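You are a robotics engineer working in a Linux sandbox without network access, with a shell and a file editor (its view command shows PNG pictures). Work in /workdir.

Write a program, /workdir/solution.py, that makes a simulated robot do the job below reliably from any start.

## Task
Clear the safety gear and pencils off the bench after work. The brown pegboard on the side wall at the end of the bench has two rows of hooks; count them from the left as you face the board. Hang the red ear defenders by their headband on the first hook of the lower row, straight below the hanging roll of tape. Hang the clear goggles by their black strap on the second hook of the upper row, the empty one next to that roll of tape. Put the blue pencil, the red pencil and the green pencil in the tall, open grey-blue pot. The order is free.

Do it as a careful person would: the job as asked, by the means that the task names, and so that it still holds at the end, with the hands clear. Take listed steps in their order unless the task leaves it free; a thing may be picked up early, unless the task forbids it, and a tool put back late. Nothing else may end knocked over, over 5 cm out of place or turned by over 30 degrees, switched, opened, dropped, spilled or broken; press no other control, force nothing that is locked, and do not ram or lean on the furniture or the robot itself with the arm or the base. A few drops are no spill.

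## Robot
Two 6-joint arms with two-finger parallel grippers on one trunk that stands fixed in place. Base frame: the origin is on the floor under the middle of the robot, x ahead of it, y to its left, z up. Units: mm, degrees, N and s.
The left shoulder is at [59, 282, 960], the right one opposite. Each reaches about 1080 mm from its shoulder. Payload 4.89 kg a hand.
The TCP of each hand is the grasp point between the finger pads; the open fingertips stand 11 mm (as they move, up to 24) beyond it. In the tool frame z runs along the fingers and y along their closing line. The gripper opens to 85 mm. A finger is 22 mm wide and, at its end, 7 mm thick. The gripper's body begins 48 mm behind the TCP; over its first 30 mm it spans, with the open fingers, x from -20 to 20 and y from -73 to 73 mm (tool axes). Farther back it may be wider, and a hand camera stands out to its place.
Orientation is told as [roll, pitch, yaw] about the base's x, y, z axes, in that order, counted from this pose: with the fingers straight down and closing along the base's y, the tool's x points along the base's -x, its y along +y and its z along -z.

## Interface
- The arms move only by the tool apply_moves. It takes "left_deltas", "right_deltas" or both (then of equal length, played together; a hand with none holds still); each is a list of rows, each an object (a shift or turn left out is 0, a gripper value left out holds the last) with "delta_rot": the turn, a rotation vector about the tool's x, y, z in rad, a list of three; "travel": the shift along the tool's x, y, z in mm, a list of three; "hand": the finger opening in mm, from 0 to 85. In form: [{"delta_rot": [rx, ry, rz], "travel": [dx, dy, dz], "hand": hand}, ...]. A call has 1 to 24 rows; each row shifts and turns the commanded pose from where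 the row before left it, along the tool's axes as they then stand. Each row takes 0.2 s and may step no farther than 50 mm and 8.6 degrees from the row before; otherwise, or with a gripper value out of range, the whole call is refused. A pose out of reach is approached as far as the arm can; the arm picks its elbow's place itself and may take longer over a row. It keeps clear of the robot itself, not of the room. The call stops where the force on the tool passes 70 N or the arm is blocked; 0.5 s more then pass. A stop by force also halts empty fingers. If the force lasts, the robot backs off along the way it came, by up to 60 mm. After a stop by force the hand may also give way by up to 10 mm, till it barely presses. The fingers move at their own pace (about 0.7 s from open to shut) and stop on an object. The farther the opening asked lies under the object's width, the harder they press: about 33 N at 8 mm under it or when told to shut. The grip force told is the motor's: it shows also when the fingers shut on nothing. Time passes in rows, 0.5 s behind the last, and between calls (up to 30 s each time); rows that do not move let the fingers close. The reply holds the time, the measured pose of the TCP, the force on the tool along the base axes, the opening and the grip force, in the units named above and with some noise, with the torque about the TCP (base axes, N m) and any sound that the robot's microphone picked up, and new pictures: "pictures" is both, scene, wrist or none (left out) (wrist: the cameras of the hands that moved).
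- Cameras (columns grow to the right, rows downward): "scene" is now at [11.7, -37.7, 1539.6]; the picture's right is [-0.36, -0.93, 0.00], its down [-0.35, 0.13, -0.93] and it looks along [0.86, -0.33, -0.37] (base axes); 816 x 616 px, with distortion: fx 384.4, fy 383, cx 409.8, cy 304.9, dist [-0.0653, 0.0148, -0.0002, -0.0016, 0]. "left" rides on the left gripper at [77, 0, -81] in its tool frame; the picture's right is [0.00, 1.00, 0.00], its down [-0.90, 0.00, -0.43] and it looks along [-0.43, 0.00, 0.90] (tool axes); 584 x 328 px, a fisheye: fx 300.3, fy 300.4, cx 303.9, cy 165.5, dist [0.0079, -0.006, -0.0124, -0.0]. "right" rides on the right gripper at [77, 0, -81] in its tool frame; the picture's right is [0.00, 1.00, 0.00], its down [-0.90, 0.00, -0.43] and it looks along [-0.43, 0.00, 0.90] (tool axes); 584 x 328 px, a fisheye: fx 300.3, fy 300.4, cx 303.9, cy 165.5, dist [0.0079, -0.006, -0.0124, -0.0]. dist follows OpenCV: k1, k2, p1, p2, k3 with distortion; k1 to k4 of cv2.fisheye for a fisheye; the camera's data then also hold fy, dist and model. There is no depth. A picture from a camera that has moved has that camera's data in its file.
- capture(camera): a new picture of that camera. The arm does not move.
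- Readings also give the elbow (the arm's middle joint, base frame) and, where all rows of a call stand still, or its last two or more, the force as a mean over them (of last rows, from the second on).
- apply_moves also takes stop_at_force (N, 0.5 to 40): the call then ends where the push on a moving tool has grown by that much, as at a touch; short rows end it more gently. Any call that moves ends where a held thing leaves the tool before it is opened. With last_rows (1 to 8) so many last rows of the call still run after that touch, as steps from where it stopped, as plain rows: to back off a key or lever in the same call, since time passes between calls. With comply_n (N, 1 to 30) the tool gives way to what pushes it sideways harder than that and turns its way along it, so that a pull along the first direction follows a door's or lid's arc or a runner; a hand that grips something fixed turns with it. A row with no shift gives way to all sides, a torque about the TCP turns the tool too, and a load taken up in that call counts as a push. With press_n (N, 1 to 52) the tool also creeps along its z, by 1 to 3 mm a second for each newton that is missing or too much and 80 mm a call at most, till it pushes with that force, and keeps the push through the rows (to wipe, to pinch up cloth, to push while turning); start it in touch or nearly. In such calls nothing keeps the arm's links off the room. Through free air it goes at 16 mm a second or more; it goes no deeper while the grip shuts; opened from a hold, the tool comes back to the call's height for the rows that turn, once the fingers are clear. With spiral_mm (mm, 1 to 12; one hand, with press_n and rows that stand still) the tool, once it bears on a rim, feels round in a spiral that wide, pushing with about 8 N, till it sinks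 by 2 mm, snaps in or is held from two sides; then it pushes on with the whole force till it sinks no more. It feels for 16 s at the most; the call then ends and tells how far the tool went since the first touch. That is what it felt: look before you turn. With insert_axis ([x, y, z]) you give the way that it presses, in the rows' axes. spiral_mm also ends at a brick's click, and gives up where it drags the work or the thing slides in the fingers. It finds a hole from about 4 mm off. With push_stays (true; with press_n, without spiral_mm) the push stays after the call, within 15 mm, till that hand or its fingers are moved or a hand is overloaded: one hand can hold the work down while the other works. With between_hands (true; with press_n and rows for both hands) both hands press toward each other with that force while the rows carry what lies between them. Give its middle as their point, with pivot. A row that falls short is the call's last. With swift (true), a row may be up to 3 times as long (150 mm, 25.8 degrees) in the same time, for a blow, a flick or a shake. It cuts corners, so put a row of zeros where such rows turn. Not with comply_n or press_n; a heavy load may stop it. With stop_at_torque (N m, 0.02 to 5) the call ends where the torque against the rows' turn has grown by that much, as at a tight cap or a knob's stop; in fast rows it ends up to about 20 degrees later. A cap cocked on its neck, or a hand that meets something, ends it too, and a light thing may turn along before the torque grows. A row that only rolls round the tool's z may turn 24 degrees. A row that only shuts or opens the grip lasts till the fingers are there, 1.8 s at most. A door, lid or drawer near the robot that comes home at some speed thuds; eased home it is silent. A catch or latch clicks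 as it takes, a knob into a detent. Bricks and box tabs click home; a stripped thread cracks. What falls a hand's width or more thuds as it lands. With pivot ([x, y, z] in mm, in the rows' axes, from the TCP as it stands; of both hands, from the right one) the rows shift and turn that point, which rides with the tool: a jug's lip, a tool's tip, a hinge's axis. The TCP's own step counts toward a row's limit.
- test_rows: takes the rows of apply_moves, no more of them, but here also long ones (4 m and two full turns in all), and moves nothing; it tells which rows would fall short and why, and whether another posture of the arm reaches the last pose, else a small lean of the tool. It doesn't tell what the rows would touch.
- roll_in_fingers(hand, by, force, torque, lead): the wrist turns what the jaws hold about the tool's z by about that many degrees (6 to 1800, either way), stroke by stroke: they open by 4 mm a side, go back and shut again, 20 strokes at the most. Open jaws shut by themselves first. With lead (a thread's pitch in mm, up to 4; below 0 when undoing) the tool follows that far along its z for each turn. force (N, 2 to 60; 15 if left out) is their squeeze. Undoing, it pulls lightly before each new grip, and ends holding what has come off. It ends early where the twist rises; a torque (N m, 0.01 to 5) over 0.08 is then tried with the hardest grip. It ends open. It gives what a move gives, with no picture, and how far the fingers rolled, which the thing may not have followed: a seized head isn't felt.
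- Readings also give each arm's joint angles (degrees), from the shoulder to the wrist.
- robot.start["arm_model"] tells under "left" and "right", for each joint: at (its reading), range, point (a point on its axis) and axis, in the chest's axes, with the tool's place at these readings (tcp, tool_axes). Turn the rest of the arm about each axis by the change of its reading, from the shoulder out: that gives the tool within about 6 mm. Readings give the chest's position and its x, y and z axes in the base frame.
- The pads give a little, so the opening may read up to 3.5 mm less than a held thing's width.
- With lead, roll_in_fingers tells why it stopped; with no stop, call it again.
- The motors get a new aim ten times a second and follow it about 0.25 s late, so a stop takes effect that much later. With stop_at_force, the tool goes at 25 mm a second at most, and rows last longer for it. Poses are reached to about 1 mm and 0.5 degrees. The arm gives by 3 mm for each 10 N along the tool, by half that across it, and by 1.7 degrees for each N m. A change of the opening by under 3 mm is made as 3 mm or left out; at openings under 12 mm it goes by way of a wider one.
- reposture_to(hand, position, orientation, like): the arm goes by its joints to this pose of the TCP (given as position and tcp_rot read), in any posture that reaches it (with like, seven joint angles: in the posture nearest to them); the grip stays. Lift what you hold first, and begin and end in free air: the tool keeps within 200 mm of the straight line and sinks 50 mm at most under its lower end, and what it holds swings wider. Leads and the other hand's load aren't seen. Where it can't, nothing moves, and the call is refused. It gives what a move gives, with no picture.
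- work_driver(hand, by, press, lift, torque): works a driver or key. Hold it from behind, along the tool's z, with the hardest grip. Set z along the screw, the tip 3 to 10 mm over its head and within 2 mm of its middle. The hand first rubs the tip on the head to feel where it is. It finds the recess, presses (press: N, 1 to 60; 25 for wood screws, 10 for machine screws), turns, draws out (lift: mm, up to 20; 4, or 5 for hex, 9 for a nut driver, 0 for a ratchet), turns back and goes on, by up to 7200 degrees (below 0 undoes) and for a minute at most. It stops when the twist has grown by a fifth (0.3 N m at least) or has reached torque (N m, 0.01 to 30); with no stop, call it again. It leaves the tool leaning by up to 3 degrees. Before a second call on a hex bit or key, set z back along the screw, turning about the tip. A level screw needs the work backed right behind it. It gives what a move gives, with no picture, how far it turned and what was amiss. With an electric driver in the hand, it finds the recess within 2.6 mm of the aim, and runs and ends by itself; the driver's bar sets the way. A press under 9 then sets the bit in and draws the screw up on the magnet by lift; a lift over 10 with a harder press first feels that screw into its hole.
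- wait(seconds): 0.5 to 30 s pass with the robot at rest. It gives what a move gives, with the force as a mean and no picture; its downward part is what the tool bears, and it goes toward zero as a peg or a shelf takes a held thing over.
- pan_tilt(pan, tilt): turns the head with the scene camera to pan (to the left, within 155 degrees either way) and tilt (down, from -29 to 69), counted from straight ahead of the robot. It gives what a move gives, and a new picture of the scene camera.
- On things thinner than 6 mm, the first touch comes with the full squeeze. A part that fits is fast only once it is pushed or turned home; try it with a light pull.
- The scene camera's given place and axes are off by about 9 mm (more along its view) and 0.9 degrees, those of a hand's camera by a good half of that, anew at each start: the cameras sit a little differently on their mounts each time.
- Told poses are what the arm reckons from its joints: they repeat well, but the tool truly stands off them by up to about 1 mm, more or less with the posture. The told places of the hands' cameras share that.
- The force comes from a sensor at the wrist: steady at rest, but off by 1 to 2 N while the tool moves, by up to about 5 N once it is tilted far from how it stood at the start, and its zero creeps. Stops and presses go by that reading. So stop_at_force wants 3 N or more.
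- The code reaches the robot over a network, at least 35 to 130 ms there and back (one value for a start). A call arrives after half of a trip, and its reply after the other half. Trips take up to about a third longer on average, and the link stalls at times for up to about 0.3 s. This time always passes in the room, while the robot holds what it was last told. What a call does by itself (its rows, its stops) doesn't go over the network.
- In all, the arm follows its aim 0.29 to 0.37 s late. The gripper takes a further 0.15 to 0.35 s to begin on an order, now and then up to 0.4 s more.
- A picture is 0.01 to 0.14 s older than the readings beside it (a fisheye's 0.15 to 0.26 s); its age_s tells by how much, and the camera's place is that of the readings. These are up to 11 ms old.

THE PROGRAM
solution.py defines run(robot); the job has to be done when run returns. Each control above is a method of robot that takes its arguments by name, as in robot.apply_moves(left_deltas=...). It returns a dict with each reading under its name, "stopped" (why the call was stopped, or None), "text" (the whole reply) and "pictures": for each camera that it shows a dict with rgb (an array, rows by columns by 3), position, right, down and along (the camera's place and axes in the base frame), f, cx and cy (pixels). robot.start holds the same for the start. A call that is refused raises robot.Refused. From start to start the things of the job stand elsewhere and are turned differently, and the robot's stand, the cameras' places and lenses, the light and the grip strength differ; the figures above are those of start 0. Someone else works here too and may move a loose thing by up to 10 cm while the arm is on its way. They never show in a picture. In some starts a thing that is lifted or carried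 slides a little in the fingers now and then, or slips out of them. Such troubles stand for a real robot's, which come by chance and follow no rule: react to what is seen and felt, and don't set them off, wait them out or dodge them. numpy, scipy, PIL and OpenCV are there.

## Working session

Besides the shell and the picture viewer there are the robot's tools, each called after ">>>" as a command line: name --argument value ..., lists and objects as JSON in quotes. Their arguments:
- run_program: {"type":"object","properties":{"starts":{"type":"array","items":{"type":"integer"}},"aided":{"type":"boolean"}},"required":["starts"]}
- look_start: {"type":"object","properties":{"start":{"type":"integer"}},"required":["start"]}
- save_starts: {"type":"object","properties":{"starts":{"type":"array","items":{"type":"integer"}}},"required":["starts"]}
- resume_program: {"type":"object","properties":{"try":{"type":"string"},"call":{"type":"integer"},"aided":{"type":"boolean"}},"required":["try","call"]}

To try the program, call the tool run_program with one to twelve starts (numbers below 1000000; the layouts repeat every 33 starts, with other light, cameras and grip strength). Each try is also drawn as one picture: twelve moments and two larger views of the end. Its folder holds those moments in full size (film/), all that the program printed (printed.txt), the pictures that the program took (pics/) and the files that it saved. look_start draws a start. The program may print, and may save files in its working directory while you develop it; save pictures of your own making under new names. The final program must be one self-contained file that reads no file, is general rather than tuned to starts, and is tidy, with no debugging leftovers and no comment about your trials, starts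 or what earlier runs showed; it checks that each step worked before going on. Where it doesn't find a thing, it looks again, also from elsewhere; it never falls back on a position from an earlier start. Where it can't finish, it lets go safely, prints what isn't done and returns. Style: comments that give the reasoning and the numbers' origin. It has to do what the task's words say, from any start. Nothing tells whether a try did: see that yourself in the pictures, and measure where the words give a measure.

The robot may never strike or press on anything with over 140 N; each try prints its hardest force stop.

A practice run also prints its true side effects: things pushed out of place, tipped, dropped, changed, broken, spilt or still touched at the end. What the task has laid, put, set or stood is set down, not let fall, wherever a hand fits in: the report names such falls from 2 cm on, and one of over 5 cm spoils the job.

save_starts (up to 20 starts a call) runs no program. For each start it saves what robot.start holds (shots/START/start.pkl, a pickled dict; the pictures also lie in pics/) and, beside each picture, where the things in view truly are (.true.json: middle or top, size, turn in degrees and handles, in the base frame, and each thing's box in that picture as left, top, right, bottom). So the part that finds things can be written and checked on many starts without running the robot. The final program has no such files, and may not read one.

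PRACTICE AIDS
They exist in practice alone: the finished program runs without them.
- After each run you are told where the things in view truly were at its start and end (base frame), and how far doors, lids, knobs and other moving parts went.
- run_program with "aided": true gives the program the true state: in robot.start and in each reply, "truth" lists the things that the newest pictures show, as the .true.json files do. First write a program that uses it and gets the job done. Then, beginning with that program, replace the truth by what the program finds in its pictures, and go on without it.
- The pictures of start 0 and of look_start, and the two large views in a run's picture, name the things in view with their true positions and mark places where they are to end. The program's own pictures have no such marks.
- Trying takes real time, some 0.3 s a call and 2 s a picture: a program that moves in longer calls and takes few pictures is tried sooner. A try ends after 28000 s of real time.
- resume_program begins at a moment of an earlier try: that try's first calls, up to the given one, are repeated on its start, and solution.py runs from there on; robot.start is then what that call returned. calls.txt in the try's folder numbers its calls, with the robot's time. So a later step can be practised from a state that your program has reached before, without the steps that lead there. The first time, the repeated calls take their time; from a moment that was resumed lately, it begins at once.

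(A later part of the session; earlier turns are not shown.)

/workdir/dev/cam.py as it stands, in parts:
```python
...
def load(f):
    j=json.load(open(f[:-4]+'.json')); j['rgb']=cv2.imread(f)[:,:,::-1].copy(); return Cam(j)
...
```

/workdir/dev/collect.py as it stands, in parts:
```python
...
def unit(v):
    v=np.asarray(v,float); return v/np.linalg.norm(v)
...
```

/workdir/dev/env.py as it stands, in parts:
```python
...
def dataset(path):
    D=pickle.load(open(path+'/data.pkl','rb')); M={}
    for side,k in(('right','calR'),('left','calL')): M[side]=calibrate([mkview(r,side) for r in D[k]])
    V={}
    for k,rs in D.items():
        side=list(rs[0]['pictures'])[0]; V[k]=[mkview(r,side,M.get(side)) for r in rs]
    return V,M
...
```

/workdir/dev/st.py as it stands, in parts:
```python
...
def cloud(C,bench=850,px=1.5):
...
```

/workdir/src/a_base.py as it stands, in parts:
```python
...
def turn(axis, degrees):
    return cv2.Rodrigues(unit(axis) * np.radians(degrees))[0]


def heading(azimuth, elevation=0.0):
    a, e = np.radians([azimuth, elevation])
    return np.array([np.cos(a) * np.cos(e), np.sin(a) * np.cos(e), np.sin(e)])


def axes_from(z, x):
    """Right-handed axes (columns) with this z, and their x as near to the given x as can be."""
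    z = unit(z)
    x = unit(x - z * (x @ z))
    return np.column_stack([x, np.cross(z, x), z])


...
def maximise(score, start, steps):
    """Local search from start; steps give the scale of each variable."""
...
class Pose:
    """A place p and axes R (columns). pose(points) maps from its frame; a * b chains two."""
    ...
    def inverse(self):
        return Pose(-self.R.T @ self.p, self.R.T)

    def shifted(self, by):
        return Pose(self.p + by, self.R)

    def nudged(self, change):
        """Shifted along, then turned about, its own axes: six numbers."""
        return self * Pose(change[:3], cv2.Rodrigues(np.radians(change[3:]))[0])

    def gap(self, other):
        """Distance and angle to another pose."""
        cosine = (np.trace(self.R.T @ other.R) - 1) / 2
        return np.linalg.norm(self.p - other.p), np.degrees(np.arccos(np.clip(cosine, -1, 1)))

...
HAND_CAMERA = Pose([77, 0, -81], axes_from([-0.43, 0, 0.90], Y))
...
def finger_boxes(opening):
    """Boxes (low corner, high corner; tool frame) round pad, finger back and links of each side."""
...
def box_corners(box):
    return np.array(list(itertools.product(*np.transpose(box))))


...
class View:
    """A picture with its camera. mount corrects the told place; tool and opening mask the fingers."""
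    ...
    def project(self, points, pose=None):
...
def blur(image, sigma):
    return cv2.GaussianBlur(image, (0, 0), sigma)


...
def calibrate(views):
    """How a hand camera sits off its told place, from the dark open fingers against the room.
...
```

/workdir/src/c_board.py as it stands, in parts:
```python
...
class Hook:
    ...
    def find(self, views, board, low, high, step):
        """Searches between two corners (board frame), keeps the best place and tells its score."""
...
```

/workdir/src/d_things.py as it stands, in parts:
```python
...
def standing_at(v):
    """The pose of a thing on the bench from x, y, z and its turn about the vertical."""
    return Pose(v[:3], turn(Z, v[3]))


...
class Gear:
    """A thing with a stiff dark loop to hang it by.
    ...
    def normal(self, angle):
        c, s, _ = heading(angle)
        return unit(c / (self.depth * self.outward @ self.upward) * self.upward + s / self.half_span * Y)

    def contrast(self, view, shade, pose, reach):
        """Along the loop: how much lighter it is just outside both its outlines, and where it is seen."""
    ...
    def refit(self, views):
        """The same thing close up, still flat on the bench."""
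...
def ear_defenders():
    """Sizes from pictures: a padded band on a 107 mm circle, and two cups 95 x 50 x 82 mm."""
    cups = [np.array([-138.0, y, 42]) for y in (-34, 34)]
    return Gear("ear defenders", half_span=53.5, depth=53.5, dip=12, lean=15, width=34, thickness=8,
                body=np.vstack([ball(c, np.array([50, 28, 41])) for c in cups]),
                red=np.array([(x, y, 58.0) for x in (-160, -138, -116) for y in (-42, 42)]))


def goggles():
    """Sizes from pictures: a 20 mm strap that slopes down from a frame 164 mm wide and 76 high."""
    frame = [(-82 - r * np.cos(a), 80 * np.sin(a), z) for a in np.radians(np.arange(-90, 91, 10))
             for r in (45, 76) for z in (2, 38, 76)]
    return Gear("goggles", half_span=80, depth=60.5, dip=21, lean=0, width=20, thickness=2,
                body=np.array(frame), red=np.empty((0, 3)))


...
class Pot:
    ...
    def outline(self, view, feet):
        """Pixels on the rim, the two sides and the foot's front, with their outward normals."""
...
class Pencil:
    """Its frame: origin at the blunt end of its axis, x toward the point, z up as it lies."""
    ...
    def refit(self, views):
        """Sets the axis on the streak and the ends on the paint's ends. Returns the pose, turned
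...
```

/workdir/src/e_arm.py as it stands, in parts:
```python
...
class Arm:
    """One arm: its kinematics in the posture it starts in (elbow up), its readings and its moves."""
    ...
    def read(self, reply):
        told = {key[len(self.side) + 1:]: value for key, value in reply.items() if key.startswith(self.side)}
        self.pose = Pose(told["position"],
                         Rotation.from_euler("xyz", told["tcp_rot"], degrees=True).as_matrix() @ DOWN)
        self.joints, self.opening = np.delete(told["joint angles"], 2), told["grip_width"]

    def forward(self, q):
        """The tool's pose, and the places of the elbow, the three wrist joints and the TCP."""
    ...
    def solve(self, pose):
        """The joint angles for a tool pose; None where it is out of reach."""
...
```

View /workdir/pics/s.png

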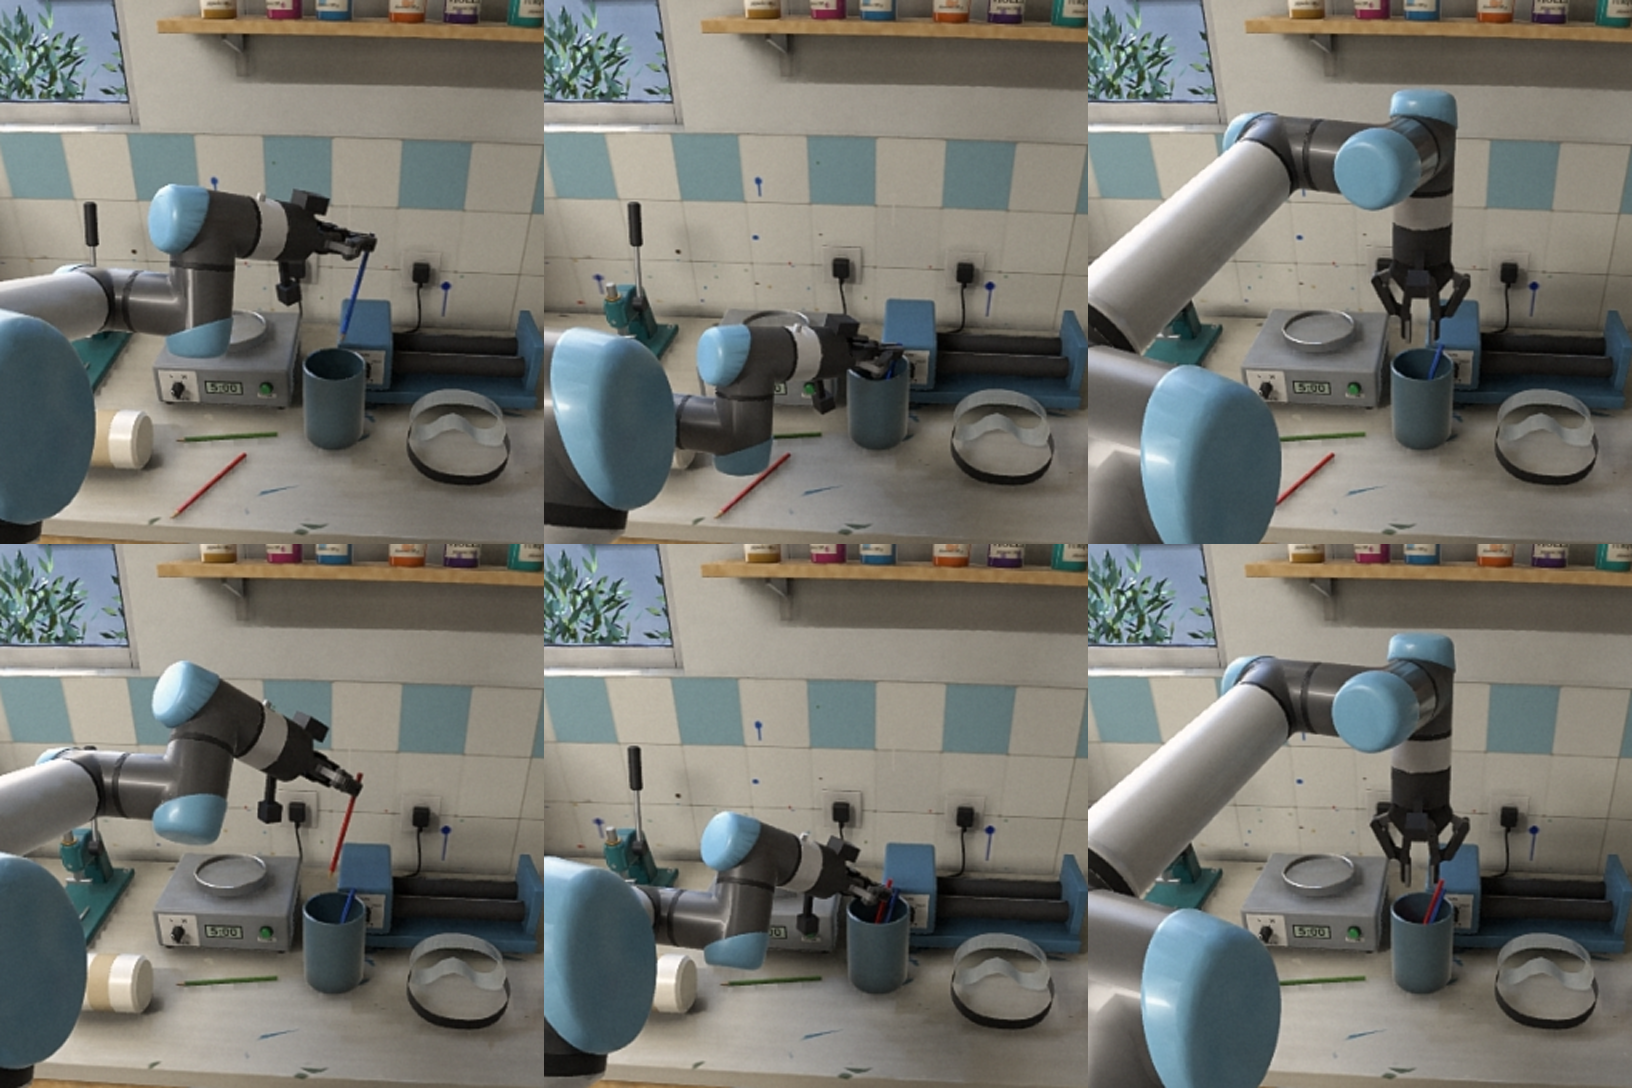

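```bash
cd /workdir; cat runs/011_start0/pics/039_scene.json | head -30 | tr -d '\n '; echo; cat > dev/t7.py <<'E'
exec(open('/workdir/dev/env.py').read())
class R: start=pickle.load(open('/workdir/shots/0/start.pkl','rb'))
A=Arm(R,'left'); ims=[]
for n,q in(('032',[8,38,71,175,50,-16]),('073',None)):
    j=json.load(open(f'runs/011_start0/pics/{n}_scene.json')) if __import__('os').path.exists(f'runs/011_start0/pics/{n}_scene.json') else json.load(open('runs/011_start0/pics/002_scene.json'))
    im=cv2.imread(f'runs/011_start0/pics/{n}_scene.png'); j=dict(j.get('camera',j)); j['rgb']=im[...,::-1]; v=View(j)
    lean,off={'032':(0,-14),'073':(15,14)}[n]; pot=np.array([846,50,850.])
    Rr=axes_from(-Z,X)@turn(Y,lean); G=Pose([14,0,0],Rr); low=G(box_corners(finger_boxes(7)[0])); low=low[low[:,2].argmin()]
    G=G.shifted(np.array([(14-low[0])*min(1,lean/15),0,-3.6+1-low[2]]))
    f=heading(-50); side=np.cross(Z,f); d=-Z*np.cos(np.radians(18))-f*np.sin(np.radians(18)); y=unit(np.cross(-f,d)); Rp=np.column_stack([d,y,np.cross(d,y)])
    pen=Pose(pot+180*Z+off*side-175*d,Rp); T=pen*G; chain=A.forward(A.solve(T))[1]
    k=4; o=np.array([220,130]); big=cv2.resize(im[130:330,220:460],None,fx=k,fy=k,interpolation=cv2.INTER_CUBIC)
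    def px(p): return tuple(((v.project(np.array(p,float))-o+.5)*k-.5).round().astype(int).tolist())
    for b in list(finger_boxes(8))+[((-40,-40,-242),(40,40,-78)),((-65,-20,-115),(-30,20,-75)),((35,-16,-100),(95,16,-66))]:
        c=box_corners(b)
        for a,e in itertools.combinations(c,2):
            if (a!=e).sum()==1: cv2.line(big,px(T(a)),px(T(e)),(0,255,0),1)
    cv2.line(big,px(pen([0,0,0])),px(pen([175,0,0])),(0,255,255),1)
    for c in chain[1:4]: cv2.circle(big,px(c),int(55*384/np.linalg.norm(c-v.pose.p)*k),(0,0,255),1)
    ims.append(big)
cv2.imwrite('pics/s.png',np.hstack(ims))
E
python dev/t7.py
```

```text
{"position":[12.4,5.2,1516.4],"right":[0.0532,-0.9986,0.0],"down":[-0.5736,-0.0306,-0.8186],"along":[0.8174,0.0435,-0.5744],"f":384.4,"cx":409.8,"cy":304.9,"fy":383.0,"dist":[-0.0653,0.0148,-0.0002,-0.0016,0],"model":"radial","age_s":0.086}
```

View /workdir/pics/s.png

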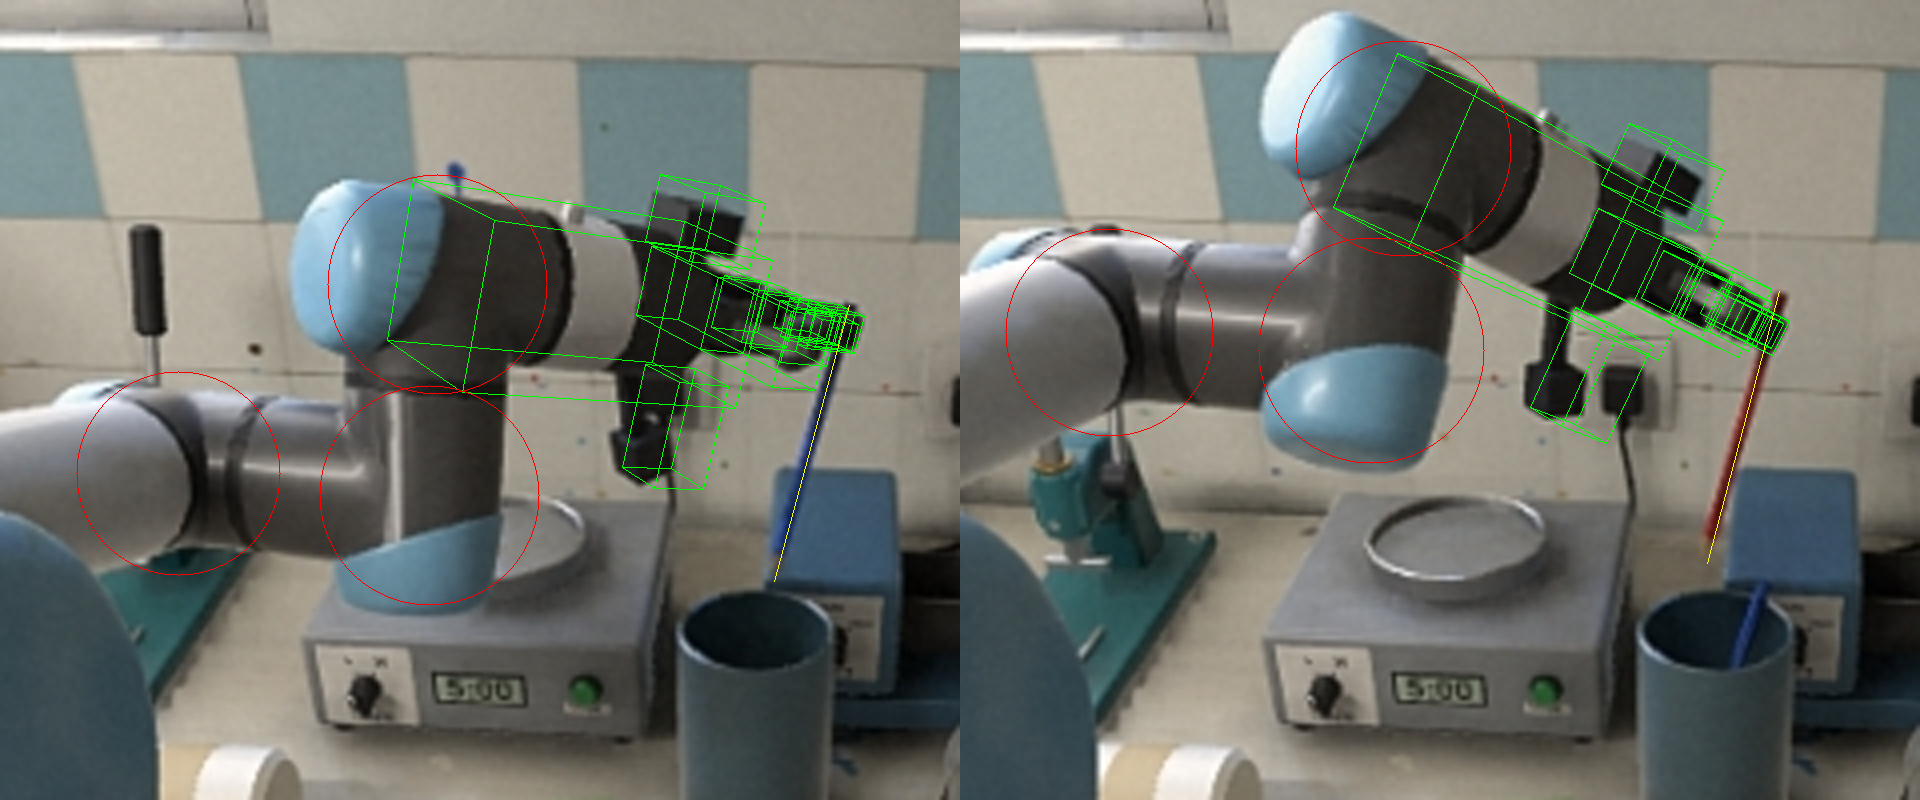

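```bash
cd /workdir; cat > dev/t8.py <<'E'
exec(open('/workdir/dev/env.py').read())
for s in (10,25,27,30):
    V,M=dataset(f'/workdir/runs/006_start{s}'); out=f'{s}: '
    for G in (ear_defenders(),goggles()):
        out+=f"{G.name} in {np.round(G.find(V['right'],850,(520,-680),(980,100)),2)} out {np.round(G.find(V['left'][:5],850,(520,80),(980,550)),2)} "
    out+=f"ear@gog {np.round(ear_defenders().find(V['right'],850,(520,-260+(-100 if s==30 else -50 if s==10 else 0)),(980,100)),2)} "
    out+=f"gog@ear {np.round(goggles().find(V['right'],850,(520,-680),(980,-310+(-100 if s==30 else -50 if s==10 else 0))),2)} "
    out+=f"\n   pot in {Pot().find(V['left'][2:],850,(560,-400),(950,450))[1]:.2f} out {Pot().find(V['right'],850,(560,-680),(1000,-220))[1]:.2f} {Pot().find(V['left'],850,(560,160),(1000,600))[1]:.2f}"
    for c in('red','green','blue'):
        P=Pencil(c); sc=P.find(V['right'],850,(540,-680),(1000,-330)); _,sh=P.refit(V['right']); out+=f" {c} out {sc:.2f} {sh:.2f}"
    print(out)
E
python dev/t8.py; python - <<'E'
import pickle
c=pickle.load(open('/workdir/runs/006_start25/cloud.pkl','rb')); print(type(c), getattr(c,'shape',None) or [getattr(x,'shape',x) for x in c])
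E
cat dev/t2.py
```

```text
10: ear defenders in [0.98 0.42] out [0.3  0.29] goggles in [0.49 0.78] out [0.26 0.26] ear@gog [0.51 0.06] gog@ear [0.29 0.17] 
   pot in 0.57 out 0.22 0.31 red out 0.06 0.35 green out 0.10 0.54 blue out 0.06 0.63
25: ear defenders in [0.96 0.42] out [0.29 0.23] goggles in [0.45 0.68] out [0.25 0.21] ear@gog [0.42 0.23] gog@ear [0.29 0.15] 
   pot in 0.59 out 0.24 0.28 red out 0.05 0.59 green out 0.11 0.59 blue out 0.07 0.44
27: ear defenders in [1.   0.42] out [0.29 0.23] goggles in [0.46 0.71] out [0.25 0.2 ] ear@gog [0.5  0.12] gog@ear [0.29 0.1 ] 
   pot in 0.49 out 0.22 0.32 red out 0.09 0.69 green out 0.10 0.43 blue out 0.07 0.39
30: ear defenders in [0.99 0.44] out [0.29 0.24] goggles in [0.45 0.71] out [0.24 0.19] ear@gog [0.42 0.09] gog@ear [0.32 0.17] 
   pot in 0.56 out 0.26 0.31 red out 0.04 0.72 green out 0.09 0.45 blue out 0.06 0.41
<class 'list'> [(195275, 3), (232679, 3)]
exec(open('/workdir/dev/env.py').read())
ims=[]
for s in (10,25,27,30):
    V,M=dataset(f'runs/006_start{s}'); print({k:v.round(1) for k,v in M.items()}); t=time.time()
    Ps=[stereo_points(V[k]) for k in('right','left')]; print(time.time()-t,[len(P) for P in Ps],[bench_height(P) for P in Ps])
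    pickle.dump(Ps,open(f'runs/006_start{s}/cloud.pkl','wb'))
    ims.append(drawcloud(np.vstack(Ps),.6))
cv2.imwrite('pics/a.png',np.vstack([np.hstack(ims[:2]),np.hstack(ims[2:])]))
```

```bash
cd /workdir; cat >> dev/env.py <<'E'
def picview(path,mount=np.zeros(6),opening=None):
    j=json.load(open(path+'.json')); j['rgb']=cv2.imread(path+'.png')[...,::-1]
    v=View(j); tool=v.told*HAND_CAMERA.inverse()
    return View(j,mount,tool,opening)
def overlay(v,pts,k=1.5,col=(0,255,0),im=None):
    if im is None: im=cv2.resize(v.rgb[...,::-1].astype(np.uint8),None,fx=k,fy=k,interpolation=cv2.INTER_CUBIC)
    for p in v.project(np.reshape(pts,(-1,3))): cv2.circle(im,tuple(((p+.5)*k-.5).round().astype(int).tolist()),1,col,-1)
    return im
def sheet(ims,cols,out='/workdir/pics/s.png'):
    ims=list(ims)
    while len(ims)%cols: ims.append(ims[0]*0)
    cv2.imwrite(out,np.vstack([np.hstack(ims[i:i+cols]) for i in range(0,len(ims),cols)]))
E
cat > dev/t9.py <<'E'
exec(open('/workdir/dev/env.py').read())
M=calibrate([picview(f'runs/005_start0/pics/{n}_right',opening=85) for n in('002','004','007')]); print(M)
ims=[]
for G,yaw,c,ap,names in((ear_defenders(),180,(750,-370),88,('005','007','011')),(goggles(),178,(809,-153),78,('062','064','068'))):
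    for n in names:
        v=picview(f'runs/009_start0/pics/{n}_right',M,30)
        G.pose=standing_at([*c,850,yaw])*Pose([ap,0,0],np.eye(3)); p0=G.pose
        P,s=G.refit([v]); print(n,s,(p0.inverse()*P).p.round(1),P.gap(p0))
        ims.append(overlay(v,P(G.sections),1.1))
sheet(ims,3)
E
python dev/t9.py
```

```text
[ 3.93088432  0.14545853 -9.0887512   0.          0.         -0.03571868]
005 0.353544 [0.4 2.8 0. ] (np.float64(2.788952034567682), np.float64(0.13051668512688153))
007 0.33268595 [0.8 4.5 0. ] (np.float64(4.542776338822204), np.float64(1.7934586595547508))
011 0.2492963 [0.3 2.7 0. ] (np.float64(2.739907208848964), np.float64(0.5290233090036003))
062 0.70573395 [ 0.8 -0.7  0. ] (np.float64(1.0665474026359447), np.float64(2.8601040832469034))
064 0.6957975 [ 0.7 -3.1  0. ] (np.float64(3.189492717972371), np.float64(3.922838021068692))
068 0.49166608 [ 0.5 -0.7  0. ] (np.float64(0.8456394720303629), np.float64(2.190310594972186))
```

View /workdir/pics/s.png

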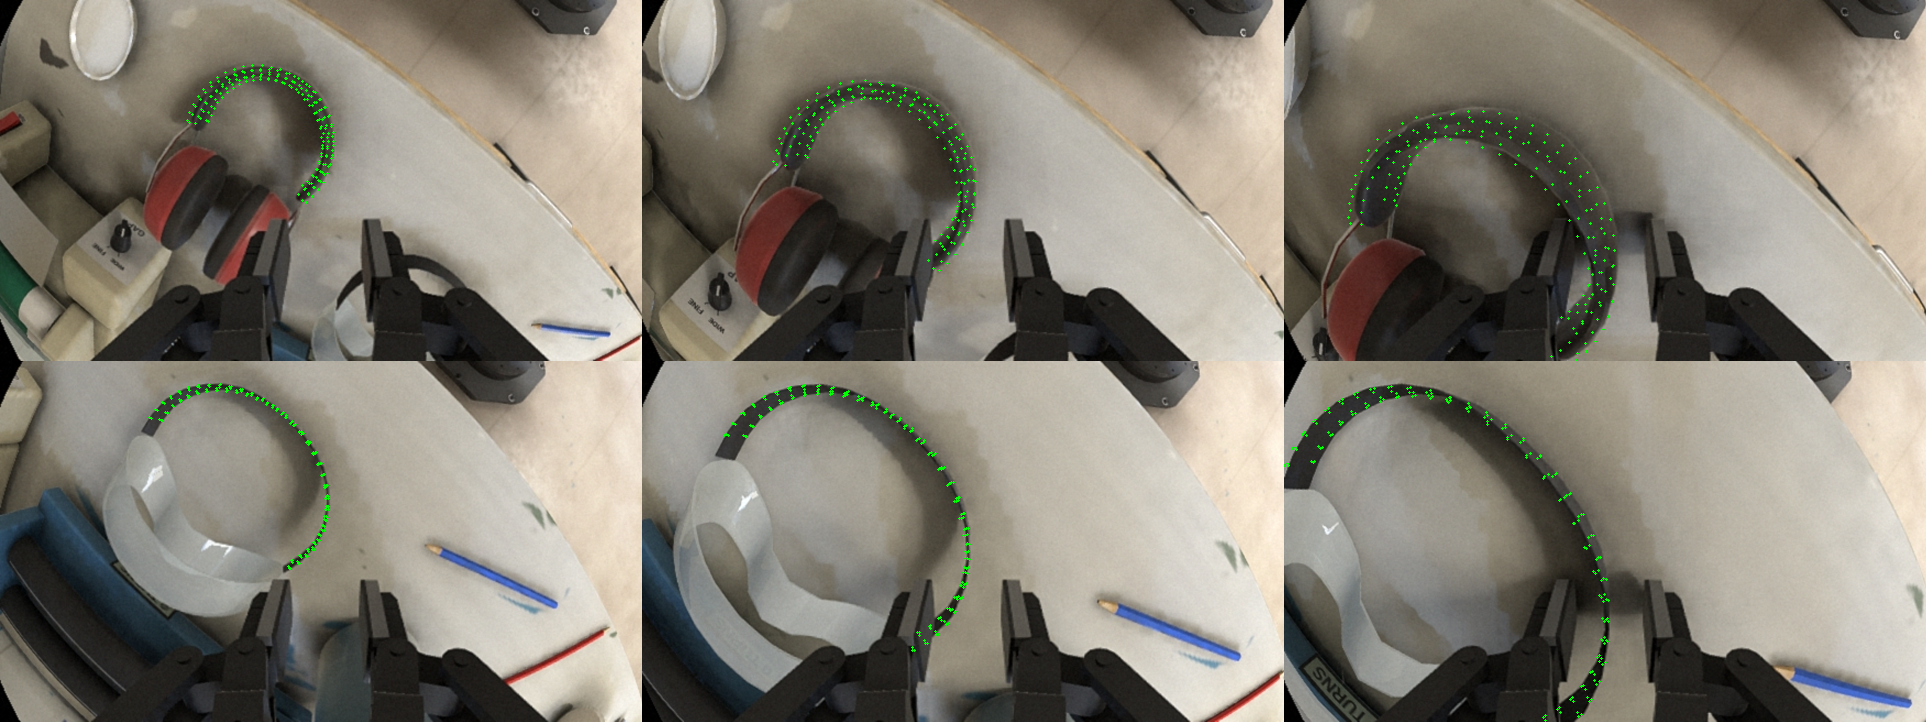

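```bash
cd /workdir; cat > dev/t10.py <<'E'
exec(open('/workdir/dev/env.py').read())
M=calibrate([picview(f'runs/005_start0/pics/{n}_right',opening=85) for n in('002','004','007')])
rest=[picview(f'runs/009_start0/pics/{n}_right',M,30) for n in('005','007','011')]+[picview(f'runs/005_start0/pics/{n}_right',M,85) for n in('004','013','016','019')]
held=[picview(f'runs/009_start0/pics/{n}_right',M,10) for n in('019','023','030','033')]
shut=picview('runs/009_start0/pics/016_right',M,10).tool
def make(v):
    g=Gear('e',v[0],v[1],v[2],v[3],v[4],v[5],np.zeros((1,3)),np.empty((0,3)))
    angles=np.linspace(-g.ARC,g.ARC,31); k=(angles/g.ARC)**2
    normals=np.array([g.normal(a) for a in angles]); outline=np.array([(1,.8),(0,1),(-1,.8),(-1,-.8),(0,-1),(1,-.8)])
    g.sections=g.line[:,None]+outline[:,:1]*(v[5]*(1-v[7]*k))[:,None,None]/2*normals[:,None]+outline[:,1:]*(v[4]*(1-v[6]*k))[:,None,None]/2*g.across
    return g
def poses(v):
    P=standing_at([v[8],v[9],850+v[11],v[10]])
    return [P]*len(rest)+[h.tool*(shut.inverse()*P).nudged(v[12:18]) for h in held]
v=np.r_[53.5,53.5,12,15,34,9,.2,0.1,662,-372,180,0,np.zeros(6)]
st=np.r_[1,1,2,2,2,1,.1,.1,1,1,1,1,np.ones(6)]
for sigma,reach in((2.5,4),(1.3,2.2),(1.3,2.2),(.7,1.4),(.7,1.4),(.7,1.4)):
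    sh=[blur(w.shade,sigma) for w in rest+held]
    def per(v):
        g=make(v); r=[]
        for w,s,P in zip(rest+held,sh,poses(v)):
            e,seen=g.contrast(w,s,P,reach); r.append((e*seen).sum()/max(seen.sum(),10))
        return np.array(r)
    v,s=maximise(lambda v:per(v).mean(),v,st); print(v.round(2),round(s,3),per(v).round(2))
g=make(v); sheet([overlay(w,P(g.sections),1.1) for w,P in zip(rest+held,poses(v))][1:10],3)
E
python dev/t10.py
```

```text
[ 5.4720e+01  5.2730e+01  9.1800e+00  1.0070e+01  3.3340e+01  9.4200e+00
 -8.0000e-02  6.4000e-01  6.6470e+02 -3.7348e+02  1.8040e+02 -2.8400e+00
  1.2400e+00 -4.9000e-01 -5.3200e+00  4.0500e+00  5.4800e+00 -6.2000e-01] 0.668 [0.55 0.58 0.53 0.6  0.66 0.75 0.57 0.69 0.77 0.85 0.81]
[ 5.3840e+01  5.2800e+01  1.0320e+01  9.4200e+00  3.4160e+01  9.6900e+00
 -7.0000e-02  6.4000e-01  6.6422e+02 -3.7313e+02  1.8075e+02 -2.9500e+00
  1.3200e+00  6.0000e-02 -5.2600e+00  3.8300e+00  5.6300e+00 -8.8000e-01] 0.584 [0.47 0.47 0.38 0.57 0.58 0.63 0.53 0.59 0.68 0.77 0.73]
[ 5.3840e+01  5.2710e+01  1.0290e+01  9.3000e+00  3.4300e+01  9.6200e+00
 -7.0000e-02  6.2000e-01  6.6421e+02 -3.7317e+02  1.8070e+02 -3.0200e+00
  1.3100e+00  1.0000e-01 -5.3200e+00  3.8800e+00  5.5800e+00 -7.7000e-01] 0.584 [0.48 0.47 0.38 0.57 0.57 0.63 0.53 0.59 0.69 0.78 0.73]
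[ 5.3860e+01  5.3180e+01  9.6100e+00  8.3500e+00  3.4950e+01  9.2400e+00
 -9.0000e-02  6.1000e-01  6.6403e+02 -3.7305e+02  1.8050e+02 -3.3100e+00
  1.4600e+00  2.8000e-01 -5.1100e+00  3.4700e+00  5.3800e+00 -4.9000e-01] 0.506 [0.41 0.39 0.29 0.48 0.45 0.54 0.48 0.53 0.64 0.71 0.66]
[ 5.3880e+01  5.3100e+01  9.7100e+00  8.2700e+00  3.4850e+01  9.2100e+00
 -7.0000e-02  5.8000e-01  6.6404e+02 -3.7298e+02  1.8049e+02 -3.2600e+00
  1.4600e+00  3.0000e-01 -5.0200e+00  3.4300e+00  5.4600e+00 -4.0000e-01] 0.507 [0.41 0.39 0.3  0.48 0.45 0.54 0.48 0.53 0.63 0.71 0.67]
[ 5.3880e+01  5.3100e+01  9.7100e+00  8.2600e+00  3.4850e+01  9.2100e+00
 -7.0000e-02  5.8000e-01  6.6404e+02 -3.7298e+02  1.8048e+02 -3.2700e+00
  1.4600e+00  3.1000e-01 -5.0200e+00  3.4300e+00  5.4600e+00 -4.0000e-01] 0.507 [0.41 0.39 0.3  0.48 0.45 0.54 0.48 0.53 0.64 0.71 0.67]
```

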